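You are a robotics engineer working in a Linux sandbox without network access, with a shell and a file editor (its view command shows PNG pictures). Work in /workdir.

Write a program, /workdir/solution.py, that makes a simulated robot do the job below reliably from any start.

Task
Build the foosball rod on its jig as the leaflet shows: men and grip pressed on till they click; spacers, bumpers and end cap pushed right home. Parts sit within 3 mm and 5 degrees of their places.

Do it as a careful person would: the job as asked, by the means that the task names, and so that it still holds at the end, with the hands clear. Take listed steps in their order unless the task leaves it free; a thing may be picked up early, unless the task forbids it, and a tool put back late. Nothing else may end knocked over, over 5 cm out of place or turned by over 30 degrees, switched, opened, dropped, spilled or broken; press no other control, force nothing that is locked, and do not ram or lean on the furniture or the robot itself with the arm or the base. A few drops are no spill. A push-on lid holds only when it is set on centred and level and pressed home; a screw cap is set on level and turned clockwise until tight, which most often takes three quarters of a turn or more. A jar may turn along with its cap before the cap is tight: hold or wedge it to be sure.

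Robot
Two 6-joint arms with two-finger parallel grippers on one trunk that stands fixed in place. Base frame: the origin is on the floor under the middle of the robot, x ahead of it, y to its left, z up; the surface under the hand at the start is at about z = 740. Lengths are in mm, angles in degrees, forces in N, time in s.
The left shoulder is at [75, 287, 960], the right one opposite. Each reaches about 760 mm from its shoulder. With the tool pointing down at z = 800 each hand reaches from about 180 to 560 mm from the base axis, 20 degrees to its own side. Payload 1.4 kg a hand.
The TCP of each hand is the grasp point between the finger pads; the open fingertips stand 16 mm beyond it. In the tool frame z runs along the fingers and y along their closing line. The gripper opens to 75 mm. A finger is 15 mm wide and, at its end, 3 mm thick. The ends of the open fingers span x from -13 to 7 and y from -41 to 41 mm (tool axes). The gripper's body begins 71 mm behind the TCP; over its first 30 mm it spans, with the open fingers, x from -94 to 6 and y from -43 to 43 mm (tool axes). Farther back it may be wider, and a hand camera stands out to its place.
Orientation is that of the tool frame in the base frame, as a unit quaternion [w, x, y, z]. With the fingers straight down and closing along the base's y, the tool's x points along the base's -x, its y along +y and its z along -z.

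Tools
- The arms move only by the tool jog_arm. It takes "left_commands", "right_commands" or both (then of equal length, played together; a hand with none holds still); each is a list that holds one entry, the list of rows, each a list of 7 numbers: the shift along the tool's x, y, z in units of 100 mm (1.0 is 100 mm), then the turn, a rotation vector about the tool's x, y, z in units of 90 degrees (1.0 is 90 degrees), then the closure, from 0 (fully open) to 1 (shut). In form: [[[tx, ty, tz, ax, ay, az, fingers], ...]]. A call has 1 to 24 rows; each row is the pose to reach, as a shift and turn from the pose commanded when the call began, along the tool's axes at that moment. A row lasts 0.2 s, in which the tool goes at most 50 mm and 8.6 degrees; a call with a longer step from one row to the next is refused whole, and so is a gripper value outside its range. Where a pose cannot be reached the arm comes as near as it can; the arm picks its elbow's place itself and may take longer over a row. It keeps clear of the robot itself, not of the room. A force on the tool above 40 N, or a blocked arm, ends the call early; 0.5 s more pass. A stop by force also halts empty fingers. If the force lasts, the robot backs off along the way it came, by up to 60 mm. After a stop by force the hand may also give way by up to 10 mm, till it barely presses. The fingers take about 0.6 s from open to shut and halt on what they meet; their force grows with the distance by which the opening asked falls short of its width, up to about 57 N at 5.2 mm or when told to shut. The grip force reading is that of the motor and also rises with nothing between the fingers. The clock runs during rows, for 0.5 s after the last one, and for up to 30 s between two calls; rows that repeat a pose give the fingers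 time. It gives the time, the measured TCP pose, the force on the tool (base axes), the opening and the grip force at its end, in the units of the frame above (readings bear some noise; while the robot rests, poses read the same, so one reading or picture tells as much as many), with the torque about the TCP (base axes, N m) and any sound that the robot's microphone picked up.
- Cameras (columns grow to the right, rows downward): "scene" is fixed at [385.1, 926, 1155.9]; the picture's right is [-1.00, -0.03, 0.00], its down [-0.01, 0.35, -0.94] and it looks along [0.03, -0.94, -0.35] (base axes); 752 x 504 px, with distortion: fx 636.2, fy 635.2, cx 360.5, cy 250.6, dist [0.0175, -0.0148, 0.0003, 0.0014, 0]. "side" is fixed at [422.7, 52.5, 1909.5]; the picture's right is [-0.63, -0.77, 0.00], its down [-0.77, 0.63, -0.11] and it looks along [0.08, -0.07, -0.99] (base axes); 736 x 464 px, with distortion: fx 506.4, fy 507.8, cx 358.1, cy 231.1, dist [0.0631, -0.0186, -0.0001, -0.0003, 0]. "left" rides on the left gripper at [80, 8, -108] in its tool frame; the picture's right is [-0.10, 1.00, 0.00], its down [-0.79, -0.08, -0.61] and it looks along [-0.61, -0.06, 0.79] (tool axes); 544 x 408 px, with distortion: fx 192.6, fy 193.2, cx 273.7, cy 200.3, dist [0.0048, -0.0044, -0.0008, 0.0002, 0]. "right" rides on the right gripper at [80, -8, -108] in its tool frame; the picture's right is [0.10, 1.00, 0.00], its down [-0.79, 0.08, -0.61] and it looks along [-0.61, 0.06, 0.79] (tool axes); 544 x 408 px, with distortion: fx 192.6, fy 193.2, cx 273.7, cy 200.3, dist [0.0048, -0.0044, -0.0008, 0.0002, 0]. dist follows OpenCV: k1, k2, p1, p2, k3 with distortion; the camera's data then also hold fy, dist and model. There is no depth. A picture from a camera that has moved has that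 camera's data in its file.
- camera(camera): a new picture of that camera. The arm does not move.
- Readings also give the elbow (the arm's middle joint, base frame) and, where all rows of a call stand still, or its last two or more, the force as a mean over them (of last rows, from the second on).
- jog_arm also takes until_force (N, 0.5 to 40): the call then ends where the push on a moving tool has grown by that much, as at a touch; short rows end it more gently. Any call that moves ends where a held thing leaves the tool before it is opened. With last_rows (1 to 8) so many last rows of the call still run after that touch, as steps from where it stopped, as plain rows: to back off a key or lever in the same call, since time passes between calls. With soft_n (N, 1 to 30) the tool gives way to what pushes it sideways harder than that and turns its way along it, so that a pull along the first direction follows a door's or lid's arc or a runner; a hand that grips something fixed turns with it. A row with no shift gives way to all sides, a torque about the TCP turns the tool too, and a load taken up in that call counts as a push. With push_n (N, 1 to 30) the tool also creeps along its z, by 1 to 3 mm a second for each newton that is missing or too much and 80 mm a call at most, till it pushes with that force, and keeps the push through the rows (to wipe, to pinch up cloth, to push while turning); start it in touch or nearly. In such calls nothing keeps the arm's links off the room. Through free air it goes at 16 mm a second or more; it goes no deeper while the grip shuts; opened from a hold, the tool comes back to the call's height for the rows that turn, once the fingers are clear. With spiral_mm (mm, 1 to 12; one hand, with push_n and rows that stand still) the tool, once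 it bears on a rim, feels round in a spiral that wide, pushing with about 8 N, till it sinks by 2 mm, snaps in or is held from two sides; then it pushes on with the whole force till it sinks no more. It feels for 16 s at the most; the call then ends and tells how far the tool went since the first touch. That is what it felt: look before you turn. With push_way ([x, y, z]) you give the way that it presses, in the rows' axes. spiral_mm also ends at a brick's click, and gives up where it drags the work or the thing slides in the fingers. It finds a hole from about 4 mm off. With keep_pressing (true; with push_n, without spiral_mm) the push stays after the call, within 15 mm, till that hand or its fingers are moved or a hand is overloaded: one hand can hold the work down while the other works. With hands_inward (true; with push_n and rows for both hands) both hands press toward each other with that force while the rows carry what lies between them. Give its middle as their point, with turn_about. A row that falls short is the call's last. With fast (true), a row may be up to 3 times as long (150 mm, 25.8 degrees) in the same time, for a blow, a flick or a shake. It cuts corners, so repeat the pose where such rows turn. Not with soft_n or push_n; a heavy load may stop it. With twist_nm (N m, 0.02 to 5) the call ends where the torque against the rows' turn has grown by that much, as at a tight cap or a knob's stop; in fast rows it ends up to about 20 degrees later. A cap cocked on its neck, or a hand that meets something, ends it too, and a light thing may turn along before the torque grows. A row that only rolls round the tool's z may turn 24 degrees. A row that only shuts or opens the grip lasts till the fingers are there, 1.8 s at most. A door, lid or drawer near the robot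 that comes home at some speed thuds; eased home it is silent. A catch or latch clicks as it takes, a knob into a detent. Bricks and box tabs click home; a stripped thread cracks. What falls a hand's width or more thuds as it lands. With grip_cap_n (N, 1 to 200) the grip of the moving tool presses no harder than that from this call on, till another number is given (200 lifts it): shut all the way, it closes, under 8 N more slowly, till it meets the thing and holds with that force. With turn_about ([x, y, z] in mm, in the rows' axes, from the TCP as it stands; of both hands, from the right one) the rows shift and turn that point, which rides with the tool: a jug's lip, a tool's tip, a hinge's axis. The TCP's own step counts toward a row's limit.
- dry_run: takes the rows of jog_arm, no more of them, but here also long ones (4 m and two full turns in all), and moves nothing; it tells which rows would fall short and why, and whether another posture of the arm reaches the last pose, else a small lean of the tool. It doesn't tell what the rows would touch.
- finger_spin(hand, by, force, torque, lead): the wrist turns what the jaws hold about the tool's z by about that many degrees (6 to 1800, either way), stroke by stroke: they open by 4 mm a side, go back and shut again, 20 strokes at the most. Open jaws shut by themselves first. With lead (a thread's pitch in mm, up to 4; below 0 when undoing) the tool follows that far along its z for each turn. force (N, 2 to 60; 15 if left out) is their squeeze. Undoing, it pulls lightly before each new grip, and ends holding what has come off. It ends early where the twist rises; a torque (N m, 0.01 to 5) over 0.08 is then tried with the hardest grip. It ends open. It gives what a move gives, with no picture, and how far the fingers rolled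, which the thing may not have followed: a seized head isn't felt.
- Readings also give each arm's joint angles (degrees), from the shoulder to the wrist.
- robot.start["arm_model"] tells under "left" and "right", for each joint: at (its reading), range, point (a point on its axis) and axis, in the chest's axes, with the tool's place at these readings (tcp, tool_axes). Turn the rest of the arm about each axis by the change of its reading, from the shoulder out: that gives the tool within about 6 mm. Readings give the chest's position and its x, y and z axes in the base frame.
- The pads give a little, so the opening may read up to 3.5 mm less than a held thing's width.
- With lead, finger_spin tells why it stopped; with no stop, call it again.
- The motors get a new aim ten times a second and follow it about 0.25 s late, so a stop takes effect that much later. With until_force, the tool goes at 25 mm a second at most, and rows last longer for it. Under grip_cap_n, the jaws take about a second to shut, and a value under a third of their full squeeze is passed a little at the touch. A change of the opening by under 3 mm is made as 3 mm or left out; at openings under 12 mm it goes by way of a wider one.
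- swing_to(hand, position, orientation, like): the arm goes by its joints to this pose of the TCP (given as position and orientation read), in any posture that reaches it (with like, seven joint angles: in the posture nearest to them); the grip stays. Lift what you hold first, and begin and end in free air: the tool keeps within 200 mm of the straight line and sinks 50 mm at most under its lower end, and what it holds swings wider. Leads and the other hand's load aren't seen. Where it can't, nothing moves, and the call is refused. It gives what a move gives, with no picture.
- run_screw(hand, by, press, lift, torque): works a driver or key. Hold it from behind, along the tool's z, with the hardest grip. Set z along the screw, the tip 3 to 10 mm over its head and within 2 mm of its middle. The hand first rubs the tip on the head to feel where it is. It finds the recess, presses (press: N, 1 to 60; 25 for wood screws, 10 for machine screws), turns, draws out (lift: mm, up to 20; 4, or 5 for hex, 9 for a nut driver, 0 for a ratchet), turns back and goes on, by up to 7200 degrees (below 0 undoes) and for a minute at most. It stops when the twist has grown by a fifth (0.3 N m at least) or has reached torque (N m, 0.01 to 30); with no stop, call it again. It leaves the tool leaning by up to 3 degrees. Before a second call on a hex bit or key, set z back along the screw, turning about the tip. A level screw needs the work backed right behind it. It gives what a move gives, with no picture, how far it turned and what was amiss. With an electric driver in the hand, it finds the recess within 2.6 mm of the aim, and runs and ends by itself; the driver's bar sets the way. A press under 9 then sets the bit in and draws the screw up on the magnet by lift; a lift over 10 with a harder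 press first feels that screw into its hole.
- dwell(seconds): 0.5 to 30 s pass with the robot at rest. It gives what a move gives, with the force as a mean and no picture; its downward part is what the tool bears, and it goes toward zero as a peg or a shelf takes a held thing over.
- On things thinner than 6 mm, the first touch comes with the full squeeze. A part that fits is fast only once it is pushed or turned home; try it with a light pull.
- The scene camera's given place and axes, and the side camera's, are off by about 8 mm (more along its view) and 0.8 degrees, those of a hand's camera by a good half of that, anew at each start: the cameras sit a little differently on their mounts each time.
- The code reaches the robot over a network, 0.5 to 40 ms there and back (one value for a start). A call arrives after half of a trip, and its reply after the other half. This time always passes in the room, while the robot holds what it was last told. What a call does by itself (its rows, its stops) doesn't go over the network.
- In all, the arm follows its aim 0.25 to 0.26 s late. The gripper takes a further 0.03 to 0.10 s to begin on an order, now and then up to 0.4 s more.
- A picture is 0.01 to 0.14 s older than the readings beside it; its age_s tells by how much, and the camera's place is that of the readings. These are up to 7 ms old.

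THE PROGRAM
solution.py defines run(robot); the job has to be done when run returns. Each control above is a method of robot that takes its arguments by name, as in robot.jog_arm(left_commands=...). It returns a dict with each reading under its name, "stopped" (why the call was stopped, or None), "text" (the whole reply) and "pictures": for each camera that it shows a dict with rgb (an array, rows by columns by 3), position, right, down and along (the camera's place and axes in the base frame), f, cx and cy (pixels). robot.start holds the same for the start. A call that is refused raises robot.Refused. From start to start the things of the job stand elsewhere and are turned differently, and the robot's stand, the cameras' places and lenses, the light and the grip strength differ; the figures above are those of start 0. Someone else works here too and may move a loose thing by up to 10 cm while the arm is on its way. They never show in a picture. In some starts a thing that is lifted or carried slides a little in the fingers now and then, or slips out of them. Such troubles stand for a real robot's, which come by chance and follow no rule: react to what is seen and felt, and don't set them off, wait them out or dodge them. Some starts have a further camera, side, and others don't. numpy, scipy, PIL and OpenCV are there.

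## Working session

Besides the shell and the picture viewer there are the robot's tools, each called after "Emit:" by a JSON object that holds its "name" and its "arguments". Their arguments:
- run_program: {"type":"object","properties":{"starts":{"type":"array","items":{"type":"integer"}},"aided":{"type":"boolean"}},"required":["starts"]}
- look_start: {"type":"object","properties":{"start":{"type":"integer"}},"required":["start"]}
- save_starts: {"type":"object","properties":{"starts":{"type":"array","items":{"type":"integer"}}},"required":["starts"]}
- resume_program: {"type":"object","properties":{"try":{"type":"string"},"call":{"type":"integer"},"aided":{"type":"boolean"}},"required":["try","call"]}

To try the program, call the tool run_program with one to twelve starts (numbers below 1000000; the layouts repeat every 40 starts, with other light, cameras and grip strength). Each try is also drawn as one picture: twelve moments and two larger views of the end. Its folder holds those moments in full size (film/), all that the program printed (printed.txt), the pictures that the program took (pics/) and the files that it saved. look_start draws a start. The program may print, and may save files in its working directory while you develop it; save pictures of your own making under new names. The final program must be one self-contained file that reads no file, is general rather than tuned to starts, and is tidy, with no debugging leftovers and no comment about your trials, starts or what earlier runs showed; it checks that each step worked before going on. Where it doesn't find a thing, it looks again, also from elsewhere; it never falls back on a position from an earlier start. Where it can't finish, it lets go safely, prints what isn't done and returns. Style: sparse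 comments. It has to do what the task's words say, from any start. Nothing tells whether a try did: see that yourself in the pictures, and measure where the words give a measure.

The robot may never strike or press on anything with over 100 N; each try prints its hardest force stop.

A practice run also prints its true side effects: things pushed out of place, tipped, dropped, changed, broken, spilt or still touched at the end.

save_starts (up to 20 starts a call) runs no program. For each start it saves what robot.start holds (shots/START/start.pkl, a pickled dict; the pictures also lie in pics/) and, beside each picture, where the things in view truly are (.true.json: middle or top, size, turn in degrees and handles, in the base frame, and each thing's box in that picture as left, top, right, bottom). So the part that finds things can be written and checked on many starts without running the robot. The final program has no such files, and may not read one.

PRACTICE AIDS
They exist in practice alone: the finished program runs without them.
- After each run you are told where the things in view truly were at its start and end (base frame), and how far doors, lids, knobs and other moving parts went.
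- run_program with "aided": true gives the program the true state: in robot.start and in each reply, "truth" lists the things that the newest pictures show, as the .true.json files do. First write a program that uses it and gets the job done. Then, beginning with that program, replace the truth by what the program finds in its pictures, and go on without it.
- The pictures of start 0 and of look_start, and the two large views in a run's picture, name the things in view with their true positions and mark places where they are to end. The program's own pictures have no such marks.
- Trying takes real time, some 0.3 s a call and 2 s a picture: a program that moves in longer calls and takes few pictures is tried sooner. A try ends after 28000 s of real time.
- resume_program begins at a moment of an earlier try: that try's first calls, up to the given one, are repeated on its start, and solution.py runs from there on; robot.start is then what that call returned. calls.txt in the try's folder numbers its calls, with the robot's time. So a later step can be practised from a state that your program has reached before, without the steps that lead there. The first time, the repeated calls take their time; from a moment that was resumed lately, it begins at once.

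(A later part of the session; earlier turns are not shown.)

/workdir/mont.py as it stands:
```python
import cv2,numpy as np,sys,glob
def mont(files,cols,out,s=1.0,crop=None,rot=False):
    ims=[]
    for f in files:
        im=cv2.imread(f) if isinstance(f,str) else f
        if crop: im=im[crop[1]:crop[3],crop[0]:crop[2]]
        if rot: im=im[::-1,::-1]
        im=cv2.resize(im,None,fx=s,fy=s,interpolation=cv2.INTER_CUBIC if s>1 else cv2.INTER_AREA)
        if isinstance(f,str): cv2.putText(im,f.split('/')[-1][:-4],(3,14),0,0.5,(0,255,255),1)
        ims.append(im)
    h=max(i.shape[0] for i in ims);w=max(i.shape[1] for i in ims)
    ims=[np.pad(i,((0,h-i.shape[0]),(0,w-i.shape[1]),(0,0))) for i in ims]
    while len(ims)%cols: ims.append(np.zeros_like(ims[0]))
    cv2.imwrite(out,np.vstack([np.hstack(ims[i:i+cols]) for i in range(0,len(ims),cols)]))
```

```bash
cd /workdir; cat src/h_steps.py
```

```text
# ---------------------------------------------------------------- the steps

SEATS = pose(np.c_[0 * NESTS, NESTS, 0 * NESTS + AXIS])
ROD_SEAT = pose([0, 0, AXIS])
ROLLS = np.arange(-10, 66, 5.0)
PUSH = {"spacer": 6, "bumper": 14, "cap": 17, "grip": 30}
FLEX = 0.47  # mm a newton by which the readings run ahead of a tool that pushes


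class Job(Cell):

    # -------- laying a thing where it can be taken better

    def shell_spots(self, thing):
        """Free places on the table, with the shell level or else aslant, and the cost of fitting it from each."""
        G, middle = GRASPS[thing.kind], MIDDLES[thing.kind]
        relief = Relief([*self.bodies([thing]), (ROD, ROD_SEAT)])
        x, y, yaw = grid((-150, -135, -120, -80), np.arange(-440, 441, 20), (0, -20, 20, -45, 45, -75, 75)).T
        spots = pose(np.c_[x, y, 0 * x + 7 - middle[2]], rz(yaw))
        feet = carry(spots, np.r_[thing.shape.hull[::3], thing.shape.middles])
        free = (relief.clearance(feet * [1, 1, 0], 8) > -0.5) & (feet[..., 0].min(1) > TABLE_EDGE + 18)
        spots, yaw, tools = spots[free], yaw[free], G.tools[G.final & (G.openings > 40)]
        seats = SEATS[self.free_seats(thing.kind) or [2]]
        onward = np.min([(access(a, spots[:, None] @ tools, relief, 44) + access(a, seats[:, None] @ tools, BARE, 38).min(0)).min(1)
                         for a in self.arms], 0)
        cost = np.minimum(onward, 6) + np.abs(yaw) / 200 + norm(place(spots) - place(thing.pose), axis=1) / 2000
        best = np.argsort(cost)[:200]
        options = [(spots[best], cost[best])]
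        for roll, pitch in ((0, 0), (45, 0), (-45, 0), *((0, s * a) for a in (12, 25, 40, 55, 70) for s in (1, -1))):
            M = spots[best[::2]] @ twist(np.r_[ORIGIN, roll, pitch, 0], [HEAD if pitch > 0 else FOOT, 0, middle[2]])
            lift = 4 - carry(M, thing.shape.hull)[..., 2].min(1)
            options.append((shifted(M, np.outer(lift, EZ)), cost[best[::2]] + 2 + abs(roll + pitch) / 30))
        return [np.concatenate(column) for column in zip(*options)]

    def tube_spots(self, thing, in_hand, s):
        """Ways to stand the tube in a free cradle, or to lay it on the table, on that side."""
        relief, shape = self.relief(thing), thing.shape
        yaw, lean = grid((-90, 0, 90), np.arange(-40, 53, 15 if abs(in_hand[1, 2]) > 0.7 else 2)).T
        R = rz(yaw) @ ry(-lean) @ DOWN @ pose(R=in_hand)
        flat, level = np.abs(R[:, 2, 2]) > cos(2), np.abs(R[:, 2, 2]) < sin(2)
        options = []
        for x, y in grid((-165, -135), np.arange(-60, 320, 40) * s):
            if relief.clearance(np.array([[x, y, 0]]), int(shape.half) + 30) > -0.5:
                options += [(shifted(M, [x, y, shape.half if down else shape.radius]), 1.5 - down / 2 - y * s / 1000)
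                            for M, down in zip(R[flat | level], flat[flat | level])]
        for x, y, z in [CRADLES[kind] for kind in (("spacer", "bumper") if shape.bore else (thing.kind,))]:
            if relief.clearance(np.array([[x, y * s, 18]]), 18) > -0.5:
                options += [(shifted(M, [x, y * s, z]), 0) for M in R[level & (np.abs(R[:, 1, 2]) > 0.9)]]
        return np.array([M for M, _ in options]).reshape(-1, 4, 4), np.array([cost for _, cost in options])

    def best_spot(self, arm, thing, in_hand, s, relief, spots=None):
        """Where to put the thing, held like that, and the cost."""
        spots, cost = self.tube_spots(thing, in_hand, s) if thing.kind in TUBES else spots or self.shell_spots(thing)
        if not len(spots):
            return None, np.inf
        cost = cost + access(arm, spots @ inv(in_hand), relief, 40)
        return spots[cost.argmin()], cost.min()

    def restage(self, thing, s=1):
        G, relief, options = GRASPS[thing.kind], self.relief(thing), []
        spots = None if thing.kind in TUBES else self.shell_spots(thing)
        for arm in self.arms:
            picks = self.picks(arm, thing)
            for k in np.argsort(picks)[:min(80, np.isfinite(picks).sum())]:
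                if all(picks[k] < cost - 0.5 for cost, _, _ in options):
                    in_hand = as_gripped(thing.kind, inv(G.tools[k]))
                    options.append((picks[k] + self.best_spot(arm, thing, in_hand, s, relief, spots)[1], arm, k))
        cost, arm, k = min(options, key=lambda o: o[0], default=(np.inf, None, None))
        if not np.isfinite(cost):
            self.lose(thing, "lies where it can't be taken")
        print(f"restage {thing.kind} at {place(thing.pose).round()} {arm.name} grasp {k} cost {cost:.1f}")  #D
        self.pick(arm, thing, G.tools[k], G.openings[k])
        self.set_aside(arm, s)

    def set_aside(self, arm, s):
        spot, cost = self.best_spot(arm, arm.held, arm.in_hand, s, self.relief(arm.held))
        if not np.isfinite(cost):
            raise Trouble(f"there is no place to put the {NAMES[arm.held.kind]}")
        print("    stage at", place(spot), rotvec(spot).round(), cost)  #D
        self.put_down(arm, spot)

    # -------- shells

    def free_seats(self, kind):
        taken = [t.pose[1, 3] for t in self.things if t.kind == kind and t.fitted]
        return [j for j, y in enumerate(NESTS) if all(abs(y - other) > 50 for other in taken)]

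    def fit_shell(self, kind):
        """Fits the shell that costs least, or else lays one where it can be taken for fitting."""
        G, free, shells = GRASPS[kind], self.free_seats(kind), self.loose(kind)
        if not shells:
            raise Trouble(f"a {NAMES[kind]} wasn't found")
        picks = {(t, arm): self.picks(arm, t) for t in shells for arm in self.arms}
        fits = {arm: np.where(G.final, access(arm, SEATS[free][:, None] @ G.tools, BARE, 38), np.inf) for arm in self.arms}
        table = np.array([np.min([(picks[t, arm] + fits[arm]).min(1) for arm in self.arms], 0) for t in shells])
        rows, columns = linear_sum_assignment(np.minimum(table, 4))
        i, j = min(zip(rows, columns), key=lambda pair: table[pair])
        if table[i, j] >= 4:
            return self.restage(min(shells, key=lambda t: min(picks[t, arm].min() for arm in self.arms)))
        thing = shells[i]
        arm = min(self.arms, key=lambda a: (picks[thing, a] + fits[a][j]).min())
        k = (picks[thing, arm] + fits[arm][j]).argmin()
        print(f"{kind} at {place(thing.pose)[:2].round()} {angle(*thing.pose[:2, 0]):.0f} {arm.name} grasp {k} -> {free[j]}")  #D
        self.pick(arm, thing, G.tools[k], G.openings[k])
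        self.seat_shell(arm, SEATS[free[j]])

    def seat_shell(self, arm, seat):
        thing, plain = arm.held, arm.held.kind == "plain"
        self.travel(arm, shifted(seat @ inv(arm.in_hand), EZ * 22))
        self.look(arm, SLIP)
        out, across, bias = arm.outward, np.cross(EZ, arm.outward), 0.0
        for attempt in range(4):
            if not np.isfinite(access(arm, (seat @ inv(arm.in_hand))[None], BARE, 38)[0]):
                raise Trouble(f"the {NAMES[thing.kind]} sits badly in the hand")
            # A soft arm that bears down creeps outward, so the shell starts short of its place and is swept over it.
            start = shifted(seat, across * bias - out * (1.5 + 0.7 * attempt))
            self.hover(arm, shifted(start, EZ * (7 if plain else 9)))
            tool, t = start @ inv(arm.in_hand), np.arange(18)
            way = arm.way(tool, 2.5)
            wobble = np.outer(sin(t * 72) * np.minimum(t, 17 - t).clip(0, 2) * (1 + 0.2 * attempt), across)
            sweep = shifted(tool, np.outer(np.minimum(t / 15, 1) * (4.5 + attempt), out))
            arm.follow([*way, *sweep], np.outer(np.r_[np.zeros(len(way)), np.full(18, 1.5)], -EZ),
                       np.r_[np.zeros((len(way), 6)), arm.inch(wobble)])
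            self.look(arm)
            miss = gap(thing.pose, seat)
            print("    down", miss.round(1), arm.force.round(1))  #D
            if in_nest(miss, 0) if plain else miss[2] < 2.6 + 0.5 * attempt and self.snap(arm):
                break
            bias = np.clip(bias - 0.6 * miss[:3] @ across, -3, 3)
        else:
            raise Trouble(f"the {NAMES[thing.kind]} doesn't go home")
        self.let_go(arm)
        thing.fitted, thing.pose = not plain, seat
        view = self.look(arm)
        if plain:
            self.refind(thing, view, spread(1.5, 2))
            miss = gap(thing.pose, seat)
            print("    left at", miss.round(1))  #D
            if not in_nest(miss, 0.2 * self.setbacks):
                raise Trouble("a plain shell isn't down in its nest")
            thing.fitted, thing.pose = True, shifted(seat, miss[:3].clip(-0.8, 0.8) * [1, 1, 0])

    def hover(self, arm, goal):
        """Brings the held shell to the goal, by sight."""
        arm.slide(goal @ inv(arm.in_hand), 6)
        for _ in range(3):
            settle({arm: goal @ inv(arm.in_hand)}, (0.7, 0.7, 2.5), 4)
            self.look(arm)
            print("    over", gap(arm.held.pose, goal).round(1))  #D
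            if norm(gap(arm.held.pose, goal)[:2]) < 1:
                return

    def snap(self, arm):
        """Presses in harder and harder strokes, partly along the fingers to spare the wrist, till the halves click."""
        way = arm.goal[:3, 2] * [0.5, 0.5, 0] - EZ
        for peak in (19, 25, 31):
            stroke = np.r_[np.arange(2.5, peak, 2.5), [peak] * 4, np.arange(peak - 6, 1, -6), 1, 1]
            reply = arm.follow([arm.goal] * len(stroke), np.outer(stroke, way))
            print("    press", peak, arm.force.round(1))  #D
            self.still_held(arm)
            if clicked(reply) or reply["stopped"]:
                break
        return clicked(reply)

    # -------- the rod

    def rod_grasp(self, arm):
        y, lean, tilt, side = grid(np.r_[180, 330:450:20], np.arange(0, 76, 5), (-30, -15, 0, 15), (1, -1)).T
        grasps = pose(np.outer(y * arm.s, EY), ry(-lean) @ rz(90 * arm.s * side) @ DOWN @ ry(tilt)) @ pose([0, 0, -3])
        relief = self.relief(self.rod)
        cost = sum(access(arm, M @ grasps, relief, 34) for M in (self.rod.pose, ROD_SEAT))
        cost += (lean + np.abs(tilt)) / 60 + 0.4 * (y > 180) + 0.3 * (side < 0)
        print("rod grasp", arm.name, [v[cost.argmin()] for v in (y, lean, tilt, side, cost)])  #D
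        if not np.isfinite(cost.min()):
            raise Trouble("the rod is out of reach")
        return grasps[cost.argmin()]

    def look_at_rod(self, slack=1.0):
        views = [self.look(arm) for arm in self.arms]
        if self.arms[0].held:
            if min(arm.width for arm in self.arms) < 8:
                raise Trouble("the rod slipped out of a hand")
            poses = [arm.tool @ arm.in_hand for arm in self.arms]
            ys = [inv(arm.in_hand)[1, 3] for arm in self.arms]
            a, b = (carry(M, EY * y) for M, y in zip(poses, ys))
            y, x = unit(a - b), unit(np.cross(a - b, poses[0][:3, 2] + poses[1][:3, 2]))
            self.rod.pose = pose((a + b - y * sum(ys)) / 2, np.c_[x, y, np.cross(x, y)])
        fit = Fit(views, [self.rod.body], place(self.rod.pose), spread((0.6, 1.2, 0.6), (0.12, 0.7, 0.12)) * slack ** 2,
                  self.bodies([self.rod]))
        self.rod.pose = fit.move @ self.rod.pose
        print(f"    rod {fit.score:.2f} {fit.count} {fit.x.round(1)} at {gap(self.rod.pose, ROD_SEAT).round(1)}")  #D
        for arm in self.arms:
            arm.in_hand = inv(arm.tool) @ self.rod.pose
        return gap(self.rod.pose, ROD_SEAT)

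    def holding(self, M):
        """The poses of both hands that put the rod at M."""
        return {arm: M @ inv(arm.in_hand) for arm in self.arms}

    def bear(self, load):
        for arm in self.arms:
            arm.load = load

    def fit_rod(self):
        for thing in self.loose():
            x, y, _ = carry(thing.pose, thing.shape.hull).T
            if x.min() < 22 and x.max() > -22 and np.abs(y).min() < ROD_END + 70:
                return self.restage(thing, np.sign(y.mean()))
        grasps = {arm: self.rod_grasp(arm) for arm in self.arms}
        for arm, grasp in grasps.items():
            self.travel(arm, shifted(self.rod.pose @ grasp @ pose([0, 0, -25]), EZ * 25), 34)
        self.look_at_rod(2)
        move({arm: self.rod.pose @ grasp @ pose([0, 0, -22]) for arm, grasp in grasps.items()})
        self.look_at_rod()
        goals = {arm: self.rod.pose @ grasp for arm, grasp in grasps.items()}
        move(goals, 6)
        settle(goals, 1.2, 3)
        grip(self.arms, 0)
        print("    gripped", [(a.width, a.force) for a in self.arms])  #D
        if not all(11 < arm.width < 20 for arm in self.arms):
            raise Trouble("the jaws missed the rod")
        for arm in self.arms:
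            arm.held, arm.in_hand = self.rod, inv(arm.tool) @ self.rod.pose
        self.bear(2.5)
        height = max(self.rod.pose[2, 3] + 20, 80)
        move(self.holding(shifted(self.rod.pose, EZ * (height - self.rod.pose[2, 3]))), 10)
        move(self.holding(pose([0, 0, height])), 12)
        self.look_at_rod(3)
        for attempt in range(3):
            self.bear(2.5)
            over = shifted(ROD_SEAT, EZ * 10)
            move(self.holding(over), 6)
            for _ in range(4):
                settle(self.holding(over), (0.7, 0.7, 2), 3)
                miss = self.look_at_rod()
                if norm(miss[:2]) < 0.8 and abs(miss[4]) < 3 and abs(miss[5]) < 0.2:
                    break
            move(self.holding(ROD_SEAT), 2.5)
            self.bear(0)
            t = np.arange(16)
            wobble = np.c_[0.5 * cos(t * 90), sin(t * 45), 0 * t] * (np.minimum(t, 15 - t).clip(0, 2) * (1 + 0.7 * attempt))[:, None]
            play({arm: arm.orders([M] * 16, -2 * EZ) + arm.inch(wobble) for arm, M in self.holding(ROD_SEAT).items()})
            if rod_is_in(self.look_at_rod(), 0.5):
                break
        self.release_rod()
        views = [view for arm in self.arms for view in self.views_of(arm, (0, 150 * arm.s, AXIS), 170)]
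        M = shifted(ROD_SEAT, EZ * 1.5)
        fit = best_fit(views, [(ROD, M)], place(M), spread((0.5, 2.5, 2), (0.3, 6, 0.1)), self.bodies([self.rod]), 900)
        self.rod.pose = fit.move @ M
        print(f"    rod left {fit.score:.2f} {fit.count} at {gap(self.rod.pose, ROD_SEAT).round(1)}")  #D
        if fit.score < 0.25 or not rod_is_in(gap(self.rod.pose, ROD_SEAT), 0.4 * self.setbacks):
            raise Trouble("the rod's pins aren't in their holes")
        self.rod.fitted, self.rod.pose = True, shifted(ROD_SEAT, EY * self.rod.pose[1, 3].clip(-0.8, 0.8))

    def release_rod(self):
        for arm in self.arms:
            arm.stay()
            arm.held, arm.load = None, 0
        move({arm: arm.goal for arm in self.arms})
        grip(self.arms, 34)
        move({arm: arm.goal @ pose([0, 0, -35]) for arm in self.arms}, 8)

    # -------- rings, cap and grip

    def threading(self, arm, kind, in_hand, start):
        """The best roll of the hand about the rod for taking a tube, held like that, on from start, and the cost."""
        ys = np.array([start, HOMES[kind] if goes_home(kind, in_hand) else ROD_END - 45])
        tools = on_rod(arm.s, ys[:, None], ROLLS) @ inv(in_hand)
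        cost = access(arm, tools, BARE, 36).sum(0) + np.abs(ROLLS) / 60
        cost += np.maximum(min(PUSH[kind], 26) - arm.strength(tools[1], EY), 0) / 4
        return ROLLS[cost.argmin()], cost.min()

    def fit_tube(self, kind, arm):
        """Puts a tube on that arm's end of the rod, or else lays it where it can be taken for that."""
        G, s = GRASPS[kind], arm.s
        thing = min(self.loose(kind), key=lambda t: norm(place(t.pose) - [-100, 400 * s, 0]) - 300 * t.threaded(s), default=None)
        if thing is None:
            raise Trouble(f"a {NAMES[kind]} wasn't found")
        if thing.threaded(s):
            y = abs(thing.pose[1, 3])
            options = [(*self.threading(arm, kind, inv(G.tools[k]), y), k) for k in range(0, len(G.tools), 96)
                       if G.final[k] and goes_home(kind, inv(G.tools[k]))]
            roll, _, k = min(options, key=lambda o: o[1] + G.costs[o[2]] / 2)
            thing.pose = on_rod(s, y, roll)
            self.take(arm, thing, G.tools[k], G.openings[k])
        else:
            picks = np.where(G.final, self.picks(arm, thing), np.inf)
            start = ROD_END + thing.shape.half + 25
            cost, k = min((picks[k] + self.threading(arm, kind, as_gripped(kind, inv(G.tools[k])), start)[1], k)
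                          for k in np.argsort(picks)[:24])
            if cost > 6:
                return self.restage(thing, s)
            print(f"{kind} at {place(thing.pose).round()} {thing.pose[:3, 2].round(2)} {arm.name} grasp {k} cost {cost:.1f}")  #D
            self.pick(arm, thing, G.tools[k], G.openings[k])
            roll = self.thread(arm)
        home = goes_home(kind, arm.in_hand)
        done = self.drive(arm, HOMES[kind] if home else ROD_END - 40, home)
        y = max(s * carry(arm.tool, place(arm.in_hand))[1], HOMES[kind])
        self.let_go(arm, -s * EY * 0.6)
        thing.pose = on_rod(s, y, roll)
        self.refind(thing, self.look(arm), spread((0.5, 4, 0.5), 1))
        y = s * thing.pose[1, 3]
        print("    left at", place(thing.pose).round(1), done)  #D
        thing.fitted = done and abs(y - HOMES[kind] + 1) < 3.4 + 0.3 * self.setbacks
        thing.pose = on_rod(s, y, 0)
        self.setbacks += home and not thing.fitted

    def line_up(self, arm, goal):
        """Brings the held tube's mouth to where it is at the goal. Returns the tool's pose for that, and the mouth in the hand."""
        thing, front = arm.held, EZ * arm.held.shape.half
        for _ in range(3):
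            settle({arm: goal @ inv(arm.in_hand)}, (0.7, 1.5, 0.7), 3, carry(arm.in_hand, front))
            self.look(arm)
            miss = carry(thing.pose, front) - carry(goal, front)
            print("    before", miss.round(1), thing.pose[:3, 2].round(2))  #D
            if norm(miss[::2]) < 0.9:
                break
        return goal @ inv(arm.in_hand), carry(arm.in_hand, front)

    def thread(self, arm):
        """Feels the held tube onto the rod's end. Returns the hand's roll."""
        thing, s = arm.held, arm.s
        start = ROD_END + thing.shape.half
        for attempt, (rise, aside) in enumerate(((0, 0), (2.2, 0), (-2.2, 0), (0, 0), (0, 2), (0, -2))):
            if attempt % 3 == 0:
                roll, cost = self.threading(arm, thing.kind, arm.in_hand, start + 25)
                if not np.isfinite(cost):
                    raise Trouble(f"the {NAMES[thing.kind]} sits badly in the hand")
                # The rod's end alone doesn't tell its distance, so the hand first sights the jig.
                self.travel(arm, shifted(on_rod(s, start - 170, roll), EZ * 55) @ inv(arm.in_hand))
                self.look(arm, SLIP)
                self.travel(arm, on_rod(s, start + 22, roll) @ inv(arm.in_hand))
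            self.look(arm, SLIP)
            before = on_rod(s, start + 5, roll) @ pose([rise, aside, 0])
            tool, mouth = self.line_up(arm, before)
            print("    TRUE", place(thing.pose), true_of(arm, thing.kind, place(thing.pose)))  #D
            t = np.arange(24)
            radius = np.clip((t - 3) / 12, 0, 1) * np.clip((23 - t) / 2, 0, 1)
            wobble = np.c_[3 * sin(t * 60) * radius, 2 * cos(t * 48) * radius, np.minimum(2.5 * t + 2.5, 14)] @ before[:3, :3].T
            arm.follow([tool] * 24, wobble=arm.inch(wobble, mouth))
            for force in (0, 2, 4) if thing.kind == "spacer" else (0, 3, 5, 7, 9, 11, 13, 16, 19, 22):
                if force:
                    arm.follow([tool] * 4, -s * EY * min(force, arm.strength(tool, EY)), arm.inch(wobble[-1] + wobble[11:15] * [0.5, 0, 0.5], mouth))
                self.still_held(arm)
                depth = ROD_END - s * carry(arm.tool, mouth)[1] - FLEX * max(s * arm.force[1], 0)
                print("    enter", force, round(depth, 1), arm.force, arm.width, true_of(arm, thing.kind, place(thing.pose)))  #D
                if depth > 8:
                    arm.stay()
                    return roll
                if force == 7 and depth > 2.7:
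                    arm.follow([tool], -s * EY * force, arm.inch(wobble[-1], mouth), grip_cap_n=30)
                elif force == 7:
                    break
            arm.follow([tool, *arm.way(shifted(tool, s * EY * 10), 5)], grip_cap_n=SQUEEZE[thing.kind])
        raise Trouble(f"the {NAMES[thing.kind]} doesn't go on the rod")

    def drive(self, arm, end, firmly):
        """Pushes the held tube along the rod to the end, and firmly against it. Tells whether that went as it should."""
        kind, s, centre = arm.held.kind, arm.s, place(arm.in_hand)
        # The rod guides the tube, so the hand keeps its own line.
        line, push, stroke = shifted(arm.tool, -EY * carry(arm.tool, centre)[1]), 0.0, 12

        def left():
            return s * carry(arm.tool, centre)[1] - end + FLEX * max(s * arm.force[1], 0)

        for _ in range(45):
            before, most = left(), min(PUSH[kind], arm.strength(arm.tool, EY))
            if before < 5 and not firmly:
                break
            stroke = min(stroke, max(before, 5))
            goal = shifted(line, EY * (carry(arm.tool, centre)[1] - s * stroke))
            way = [*arm.way(goal, 8), *[goal] * (4 if push > 2 and before > 12 else 1)]
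            t = np.arange(len(way))[::-1]
            wobble = np.c_[sin(t * 90), 0 * t, sin(t * 120)] * 2 * (push > 2 and before > 12)
            squeeze = max(SQUEEZE[kind], 2 * push) if kind == "grip" else 200
            reply = arm.follow(way, -s * EY * push, arm.inch(wobble, centre), grip_cap_n=squeeze)
            print("    drive", round(push, 1), round(stroke), round(left(), 1), gap(arm.tool, goal)[[0, 2, 3, 4, 5]].round(1), arm.force, arm.width, true_of(arm, kind, carry(arm.tool, centre)))  #D
            self.still_held(arm)
            if clicked(reply) or reply["stopped"]:
                break
            if before - left() > stroke / 2 and before > 6:
                push, stroke = min(max(s * arm.force[1] - 1, 0), most), min(2 * stroke, 45)
            elif push > most - 0.5:
                break
            else:
                push, stroke = min(push + 3, most), 8
        goal = shifted(line, EY * (carry(arm.tool, centre)[1] + s * FLEX * max(s * arm.force[1], 0)))
        arm.follow([goal] * 2, -s * EY * 2 * firmly)
        return firmly and (kind != "grip" or clicked(reply))

    # -------- the whole

    def steps(self):
        """The leaflet's steps, each as its name, a test of whether it is done, and a piece of work toward that."""
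        def shells(kind):
            return f"the {kind} shells", lambda: not self.free_seats(kind), lambda: self.fit_shell(kind)

        def tube(kind, arm):
            return f"the {arm.name} {NAMES[kind]}", lambda: self.is_on(kind, arm), lambda: self.fit_tube(kind, arm)

        return [shells("plain"), ("the rod", lambda: self.rod.fitted, self.fit_rod), shells("striped"),
                *(tube(kind, arm) for kind in ("spacer", "bumper") for arm in self.arms), *(tube(ENDS[a.name], a) for a in self.arms)]

    def undone(self):
        return [(name, work) for name, done, work in self.steps() if not done()]

    def back_off(self):
        """After a trouble: puts down what is held and lifts the hands."""
        if self.arms[0].held is self.rod:
            self.release_rod()
        for arm in self.arms:
            arm.stay()
            if arm.held and arm.width < 5:
                self.things.remove(arm.held)
                arm.held = None
            if arm.held:
                arm.held.pose = arm.tool @ arm.in_hand
                if arm.held.kind in TUBES and arm.held.threaded(arm.s):
                    self.let_go(arm)
                else:
                    self.set_aside(arm, arm.s)
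            else:
                arm.grip(max(arm.opening, 40))
                arm.slide(shifted(arm.goal, upward(arm.goal) * 40))

    def build(self):
        upset, best = bool(self.missing()), 0
        for _ in range(80):
            if not self.undone():
                return
            checkpoint(self)  #D
            try:
                if upset:
                    self.back_off()
                    self.take_stock()
                    upset = False
                self.undone()[0][1]()
            except (Trouble, self.robot.Refused) as trouble:
                print(f"Trouble with {self.undone()[0][0]}: {trouble}.")
                upset, self.setbacks = True, self.setbacks + 1
            count = sum(t.fitted for t in [self.rod, *self.things])
            if count > best:
                best, self.setbacks = count, 0
            if self.setbacks > 6:
                return


def clicked(reply):
    return any(line.startswith("heard") and ("snap" in line or "click" in line) for line in reply["text"].splitlines())


def in_nest(miss, slack):
    return norm(miss[:2]) < 4 and -2.5 < miss[2] < 1.6 + slack and norm(miss[3:5]) < 3.5 + slack and abs(miss[5]) < 4


def rod_is_in(miss, slack):
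    return abs(miss[1]) < 2.5 and miss[2] + 4.2 * abs(miss[3]) < 2 + slack and abs(miss[4]) < 8 + 2 * slack


def goes_home(kind, in_hand):
    """Whether the hand, holding the tube like that, stays clear of the rod and the men all the way."""
    return not SHAPES[kind].bore or -6 < angle(*in_hand[::2, 2]) < 26


def run(robot):
    job = Job(robot)
    try:
        job.survey()
        job.build()
        if job.undone():
            job.back_off()
    except (Trouble, robot.Refused) as trouble:
        print(f"Stopped: {trouble}.")
    checkpoint(job)  #D
    if job.undone():
        print("Not done:", ", ".join(name for name, _ in job.undone()))
    for arm in job.arms:
        job.park(arm)
```

```bash
cd /workdir; cat dev/z_dev.py; cat build.py; cat dev/e4.py; cat dev/pr.sh; cat dev/e3.py; cat dev/x8.py; ls runs | tail -15
```

```text
# ---- dev only: recorder and checkpoints
import pickle as _pk, time as _time, os as _os, traceback as _tb
np.set_printoptions(precision=2, suppress=True, linewidth=200)
_print = print
_LOG = None
def print(*a, **k):
    global _LOG
    if _LOG is None: _LOG = open('log.txt', 'w')
    _print(*a, **k, file=_LOG, flush=True)
    if a and str(a[0]).startswith(('Trouble', 'Stopped', 'Not done', '== end', 'Traceback')): _print(*[str(x)[-300:] for x in a])
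class Recorder:
    def __init__(self, robot):
        self._r, self.start, self.n, self.t = robot, robot.start, 0, 0
        self.Refused = robot.Refused
        self.f = open('log.pkl', 'wb'); _pk.dump(('start', {}, dict(robot.start)), self.f)
    def __getattr__(self, name):
        if name.startswith('_'): raise AttributeError(name)
        def call(**kw):
            self.n += 1
            r = getattr(self._r, name)(**kw)
            _pk.dump((name, kw, dict(r)), self.f); self.f.flush()
            self.t = r.get('time', self.t)
            for line in r['text'].split('\n'):
                if 'heard' in line: print('    HEARD', self.n, line[:120])
            if name == 'camera': print(f'    [pic {self.n}]', end='')
            return r
        return call
REC = None
class _P(_pk.Pickler):
    def persistent_id(self, o):
        if isinstance(o, Recorder): return 'robot'
        if isinstance(o, Shape): return [k for k in SHAPES if SHAPES[k] is o][0]
        if isinstance(o, type) and o.__name__ in ('Job', 'Arm', 'Thing', 'View'): return 'C' + o.__name__
class _U(_pk.Unpickler):
    def persistent_load(self, k):
        return REC if k == 'robot' else globals()[k[1:]] if k[0] == 'C' else SHAPES[k]
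def checkpoint(job, _=None):
    if REC is None: return
    print(f'== checkpoint {REC.n} t={REC.t} cpu={_time.process_time():.0f}')
    with open(f'cp{REC.n}.pkl', 'wb') as f: _P(f).dump(job)
def restore(path):
    job = _U(open(path, 'rb')).load()
    for a in job.arms:
        if not hasattr(a, 'asked'): a.asked, a.heading = a.solve(a.goal)[0], np.zeros(6)
    return job
_run = run
def run(robot):
    global REC
    REC = Recorder(robot)
    try:
        (globals().get('experiment') or _run)(REC)
    except Exception:
        print(_tb.format_exc()[-1500:])
    print(f'== end {REC.n} t={REC.t} cpu={_time.process_time():.0f}')
def true_of(arm, word, near=None):
    if 'truth' not in REC.start and not AIDED: return ''
    r = REC.camera(camera=arm.name)
    things = r.get('truth') or []
    if isinstance(things, dict): things = things.get('things', [])
    J = JIG_AT if JIG_AT is not None else place(inv(arm.base))
    return [(np.array(t['centre']) - J, t['tilt']) for t in things if word in t['name'] and (near is None or norm(np.array(t['centre']) - J - near) < 90)]
AIDED, JIG_AT = False, None
import sys,glob,re
src=''.join(open(f).read() for f in sorted(glob.glob('/workdir/src/[a-y]_*.py')))
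if sys.argv[1:]==['final']:
    src=''.join(l for l in src.splitlines(True) if not l.rstrip().endswith('#D'))
else:
    src+=open('/workdir/dev/z_dev.py').read()
    for f in sys.argv[1:]: src+='\n'+open(f).read()
compile(src,'solution.py','exec')
open('/workdir/solution.py','w').write(src); print(len(src.splitlines()),'lines')
exec(open('/workdir/dev/ov.py').read().split("if __name__")[0])
import re
def find_pins(views, M, full=False):
    slides, rolls = np.arange(-40, 40.1, 0.5), np.arange(-90, 90, 3)
    slide, roll = grid(slides, rolls).T
    poses, pins = M @ pose(np.outer(slide, EY)) @ ry(roll), grid([0], NESTS, (-10, 10))
    points, total, weight = carry(poses, pins), 0, 0.5
    for view in views:
        sight, uv = view.eye - points, view.project(points)
        facing = (unit(sight) * poses[:, None, :3, 2]).sum(-1) * pins[:, 2] > -2
        w = facing * view.inside(uv, 10) * view.sample(view.free, uv) * np.minimum(170 / norm(sight, axis=-1), 1) ** 3
        beside = np.minimum(*(view.sample(view.bright, view.project(points + d * M[:3, 1])) for d in (-6, 6)))
        total, weight = total + (w * np.tanh((beside - view.sample(view.bright, uv)) / 0.4)).sum(1), weight + w.sum(1)
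    score = ndimage.gaussian_filter((total / weight).reshape(len(slides), -1), 1.5, mode=("nearest", "wrap")).ravel()
    k=score.argmax(); other=score[(np.abs(slide-slide[k])>4)|(np.abs(wrap(2*(roll-roll[k])))>60)].max()
    return slide[k],roll[k],score[k].round(2),other.round(2),weight[k].round(1)
for st in map(int,sys.argv[1:]):
    name=f'023_start{st}'; log=load_run(name); pics=[]
    for l in open(f'/workdir/runs/{name}/log.txt'):
        pics+=re.findall(r'\[pic (\d+)\]',l)
        if l.startswith('rod grasp'): print(st,re.sub(r'np.float64|\s+',' ',l)[:70])
        m=re.search(r'rod (left )?([\d.]+) \d+ .*at \[(.*)\]',l)
        if m:
            g=np.array(m[3].split(),float); M=nudged(ROD_SEAT,g*[1,0,1,1,0,1]); views=[]
            for k in pics[-2:]:
                job,arm,v,q=posed(name,int(k),log); views.append(v)
            fit=Fit(views,[(ROD,M)],place(M),spread((1,.01,1),(.15,.01,.15)),[(JIG,np.eye(4))])
            print('  ',pics[-2:],m[1] or '',g[[0,1,2,4]],'pins',*find_pins(views,fit.move@M))
#!/bin/bash
# usage: pr.sh run [extra filter]
sed -e 's/\[pic \([0-9]*\)\] */@\1 /g' -e 's/array(//g' -e 's/  */ /g' runs/$1/log.txt | grep -v "look \|travel\|settle\|survey\|^ shell\|^ *$\|^ end \[" | grep -v "${2:-XXXX}" | cut -c1-170
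import re,glob,sys,os
kind=sys.argv[2]
for d in sorted(glob.glob(f'/workdir/runs/{sys.argv[1]}_start*')):
    cur=None; out=''
    for l in open(d+'/log.txt'):
        l=re.sub(r'\[pic \d+\]','',l).strip()
        m=re.match(r'(restage )?(plain|striped|spacer|bumper|cap|grip) at.*?(left|right) grasp (\d+)',l)
        if m:
            cur=m[2]
            if cur==kind: out+=f'\n{os.path.basename(d)[9:]}{m[3][0]} {"R" if m[1] else ""}k{m[4]}:'
        elif cur==kind:
            w=l.replace('[',' ').replace(']',' ').split()
            if l.startswith('gripped'): out+=f' G{w[1]}/{float(w[2]):.0f}'
            elif l.startswith('enter'): out+=f' |e{float(w[2]):.0f}' if w[1]=='0' else f' {w[1]}:{float(w[2]):.0f}'
            elif l.startswith('drive'): out+=f' d{float(w[1]):.0f}:{float(w[3]):.0f}({abs(float(w[10])):.0f}N,{float(w[12]):.0f})'
            elif l.startswith('STOP'): out+=' STOP'
            elif l.startswith('HEARD'): out+=' '+w[3]
            elif l.startswith('left at'): out+=f' ={w[3]}'
            elif l.startswith('Trouble'): out+=' T:'+l[-28:]
    print(out[1:])
AIDED, JIG_AT = True, np.array([545,20,740])
def experiment(robot):
    class Any(_U):
        def find_class(self,m,n):
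            if n=='<lambda>': return None
            return super().find_class(m,n)
    job=restore('/workdir/runs/017_start24/cp609.pkl'); robot.n=609
    job.things=[t for t in job.things if t.fitted]
    job.things.append(Thing('striped',pose([-400,0,0])))
    job.missing_=job.missing
    job.take_stock()
    left,right=job.arms
    for kind,arm in (('bumper',left),('bumper',right),('cap',left),('grip',right)):
        job.__dict__.pop('missing_',None)
        checkpoint(job)
        try: job.fit_tube(kind,arm)
        except Trouble as t: print('Trouble',t); job.back_off()
022_start23
022_start25
022_start26
023_start1
023_start10
023_start11
023_start14
023_start15
023_start16
023_start2
023_start3
023_start4
023_start6
023_start7
023_start9
```

```bash
cd /workdir; cat dev/env2.py; cat dev/e1.py; cat dev/e2.py; cp -r src src_bak_023b; df -h . | tail -1
```

```text
import glob as _g
for _f in sorted(_g.glob('/workdir/src/[a-y]_*.py')):
    exec(compile(open(_f).read(),_f,'exec'))
import pickle,json,glob,time,sys,os
sys.path.insert(0,'/workdir')
from mont import mont
np.set_printoptions(precision=2,suppress=True,linewidth=170)
def overlay(view,bodies,others=(),s=2,crop=None,most=4000,spacing=1.5,gain=1):
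    im=cv2.resize(np.ascontiguousarray(np.clip(view.rgb[...,::-1]*float(gain),0,255).astype(np.uint8)),None,fx=s,fy=s,interpolation=cv2.INTER_CUBIC)
    if bodies:
        e=Edges(view,bodies,others,spacing=spacing,most=most)
        for (u,v),sd in zip(e.uv,e.sides):
            x,y=int(round((u+.5)*s-.5)),int(round((v+.5)*s-.5))
            im[y:y+1+(s>2.5),x:x+1+(s>2.5)]=(255,255,0) if sd.max()<=1 else (0,255,0)
    if crop: im=im[int(crop[1]*s):int(crop[3]*s),int(crop[0]*s):int(crop[2]*s)]
    return im
def truth(start):
    out={}
    for f in glob.glob(f'/workdir/shots/{start%40}/pics/*.true.json'):
        for t in json.load(open(f))['things']: out[(t['name'],tuple(t['centre']))]=t
    return list(out.values())
def jig_truth(start):
    rod=[t for t in truth(start) if 'spare' in t['name']][0]['centre']
    return np.array([rod[0]-84,rod[1],740])
def shot(n): return pickle.load(open(f'/workdir/shots/{n}/start.pkl','rb'))
def load_log(run):
    out=[]
    with open(glob.glob(f'/workdir/runs/{run}*/log.pkl')[0],'rb') as f:
        while True:
            try: out.append(pickle.load(f))
            except EOFError: return out
class Replay:
    """Feeds recorded replies; motion calls skip to the last motion before the next picture."""
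    class Refused(Exception): pass
    def __init__(self,log,at=0): self.log,self.n,self.start=log,at,log[0][2]
    def camera(self,camera):
        self.n+=1
        while self.log[self.n][0]!='camera': self.n+=1
        return self.log[self.n][2]
    def jog_arm(self,**k):
        if self.log[self.n+1][0]!='camera': self.n+=1
        m=self.n
        while self.log[m][0]=='camera': m-=1
        return self.log[m][2]
def checkpoint(*a): pass
def tube_errors(things,n):
    out=[]
    for t in things:
        if t.kind in ('spacer','bumper','cap'):
            u=min((u for u in truth(n) if t.kind in u['name']),key=lambda u:norm(u['centre']-jig_truth(n)-place(t.pose)))
            out.append(f"{t.kind[0]}{(place(t.pose)+jig_truth(n)-u['centre']).round()} {np.degrees(np.arccos(abs(t.pose[2,2]))):.0f}/{min(u['tilt'],180-u['tilt'])}")
    return ' '.join(out)
import pickle as _pk
class _U(_pk.Unpickler):
    def persistent_load(self, k): return None if k == 'robot' else globals()[k[1:]] if k[0] == 'C' else SHAPES[k]
    def find_class(self,m,n): return globals()[n] if n in ('Job','Arm','Thing','View','Relief') else super().find_class(m,n)
def restore(run,n): return _U(open(glob.glob(f'/workdir/runs/{run}*/cp{n}.pkl')[0],'rb')).load()
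def load_run(name):
    out=[]
    with open(f'/workdir/runs/{name}/log.pkl','rb') as f:
        while True:
            try: out.append(pickle.load(f))
            except EOFError: return out
def restore_run(name,n): return _U(open(f'/workdir/runs/{name}/cp{n}.pkl','rb')).load()
def view_at(log,job,k):
    """posed view of call k, using the arm model in job"""
    name,kw,r=log[k]; arm=[a for a in job.arms if a.name==kw['camera']][0]
    v=View(r['pictures'][arm.name]); q=joints(v.pose@inv(arm.told_mount),arm.s)[0]
    m=k
    while log[m][0]=='camera' : m-=1
    arm.pose_view(v,q,log[m][2][arm.name+'_gripper_width']); return v
def views018(n):
    name=f'018_start{n}'; log=load_run(name)
    job=restore_run(name,13); far=[view_at(log,job,k) for k in (3,5,7,9,11,13)]
    near=[view_at(log,restore_run(name,k),k) for k in (15,17,19,21,23,25)]
    return job,far,near
S018=(2,4,8,19,21,27,29,36)
exec(open('/workdir/dev/env2.py').read())
name='023_start7'; log=load_run(name)
ims=[]
for cp,side,k,pics in ((45,'right',8,(57,59,67,89,122,124)),(190,'left',8,(202,204,207,209,215,247))):
    job=restore_run(name,cp); arm=[a for a in job.arms if a.name==side][0]
    taken=inv(GRASPS['plain'].tools[k])
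    for p in pics:
        v=View(log[p][2]['pictures'][side]); v.pose=arm.mount; v.hand=hand_bodies(np.eye(4),29.3)
        out=[]
        for cov,seek in ((spread((1.2,.5,1.2),(1,3,1)),False),(spread((1.2,.5,1.2),(1,3,1))/4,True),(spread((1.2,.5,1.2),(1,3,1)),True),(SLIP,True)):
            f=Fit([v],[(SHAPES['plain'],taken)],PIVOT,cov,most=500,seek=seek); out.append(f)
        print(p,*(f'{f.score:.2f} {f.count} {f.x[[0,2,4]].round(1)}' for f in out),sep=' | ')
        f=max(out,key=lambda f:f.score)
        if p in (57,67,124,202,207,209): ims.append(overlay(v,[(SHAPES['plain'],f.move@taken)],s=1.5,crop=(100,0,450,330),gain=1.3))
mont(ims,3,'/workdir/v/a.png')
exec(open('/workdir/dev/env2.py').read())
import re
for d in sorted(glob.glob(f'/workdir/runs/{sys.argv[1]}_start*')):
    name=os.path.basename(d); log=load_run(name); J=jig_truth(int(name.split('start')[1]))
    lines=open(d+'/log.txt').read().split('\n')
    picks=[l for l in lines if re.match(r'(restage )?(plain|striped|spacer|bumper|cap|grip) at|== checkpoint',l)]
    for n,(f,kw,r) in enumerate(log):
        if f=='jog_arm' and r['stopped'] and 'left the tool' in r['stopped']:
            side='left' if '(left' in r['stopped'] else 'right'
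            cur=0; before=after=None
            for l in picks:
                if l.startswith('=='): cur=int(l.split()[2])
                elif cur<n: before=l
                elif after is None: after=l
            print(name,n,side,(np.array(r[side+'_position'])-J).round(),r[side+'_gripper_width'],'|',before[:42],'|',(after or '')[:62])
    del log
/dev/vda        252G  8.8G   73G  11% /
```

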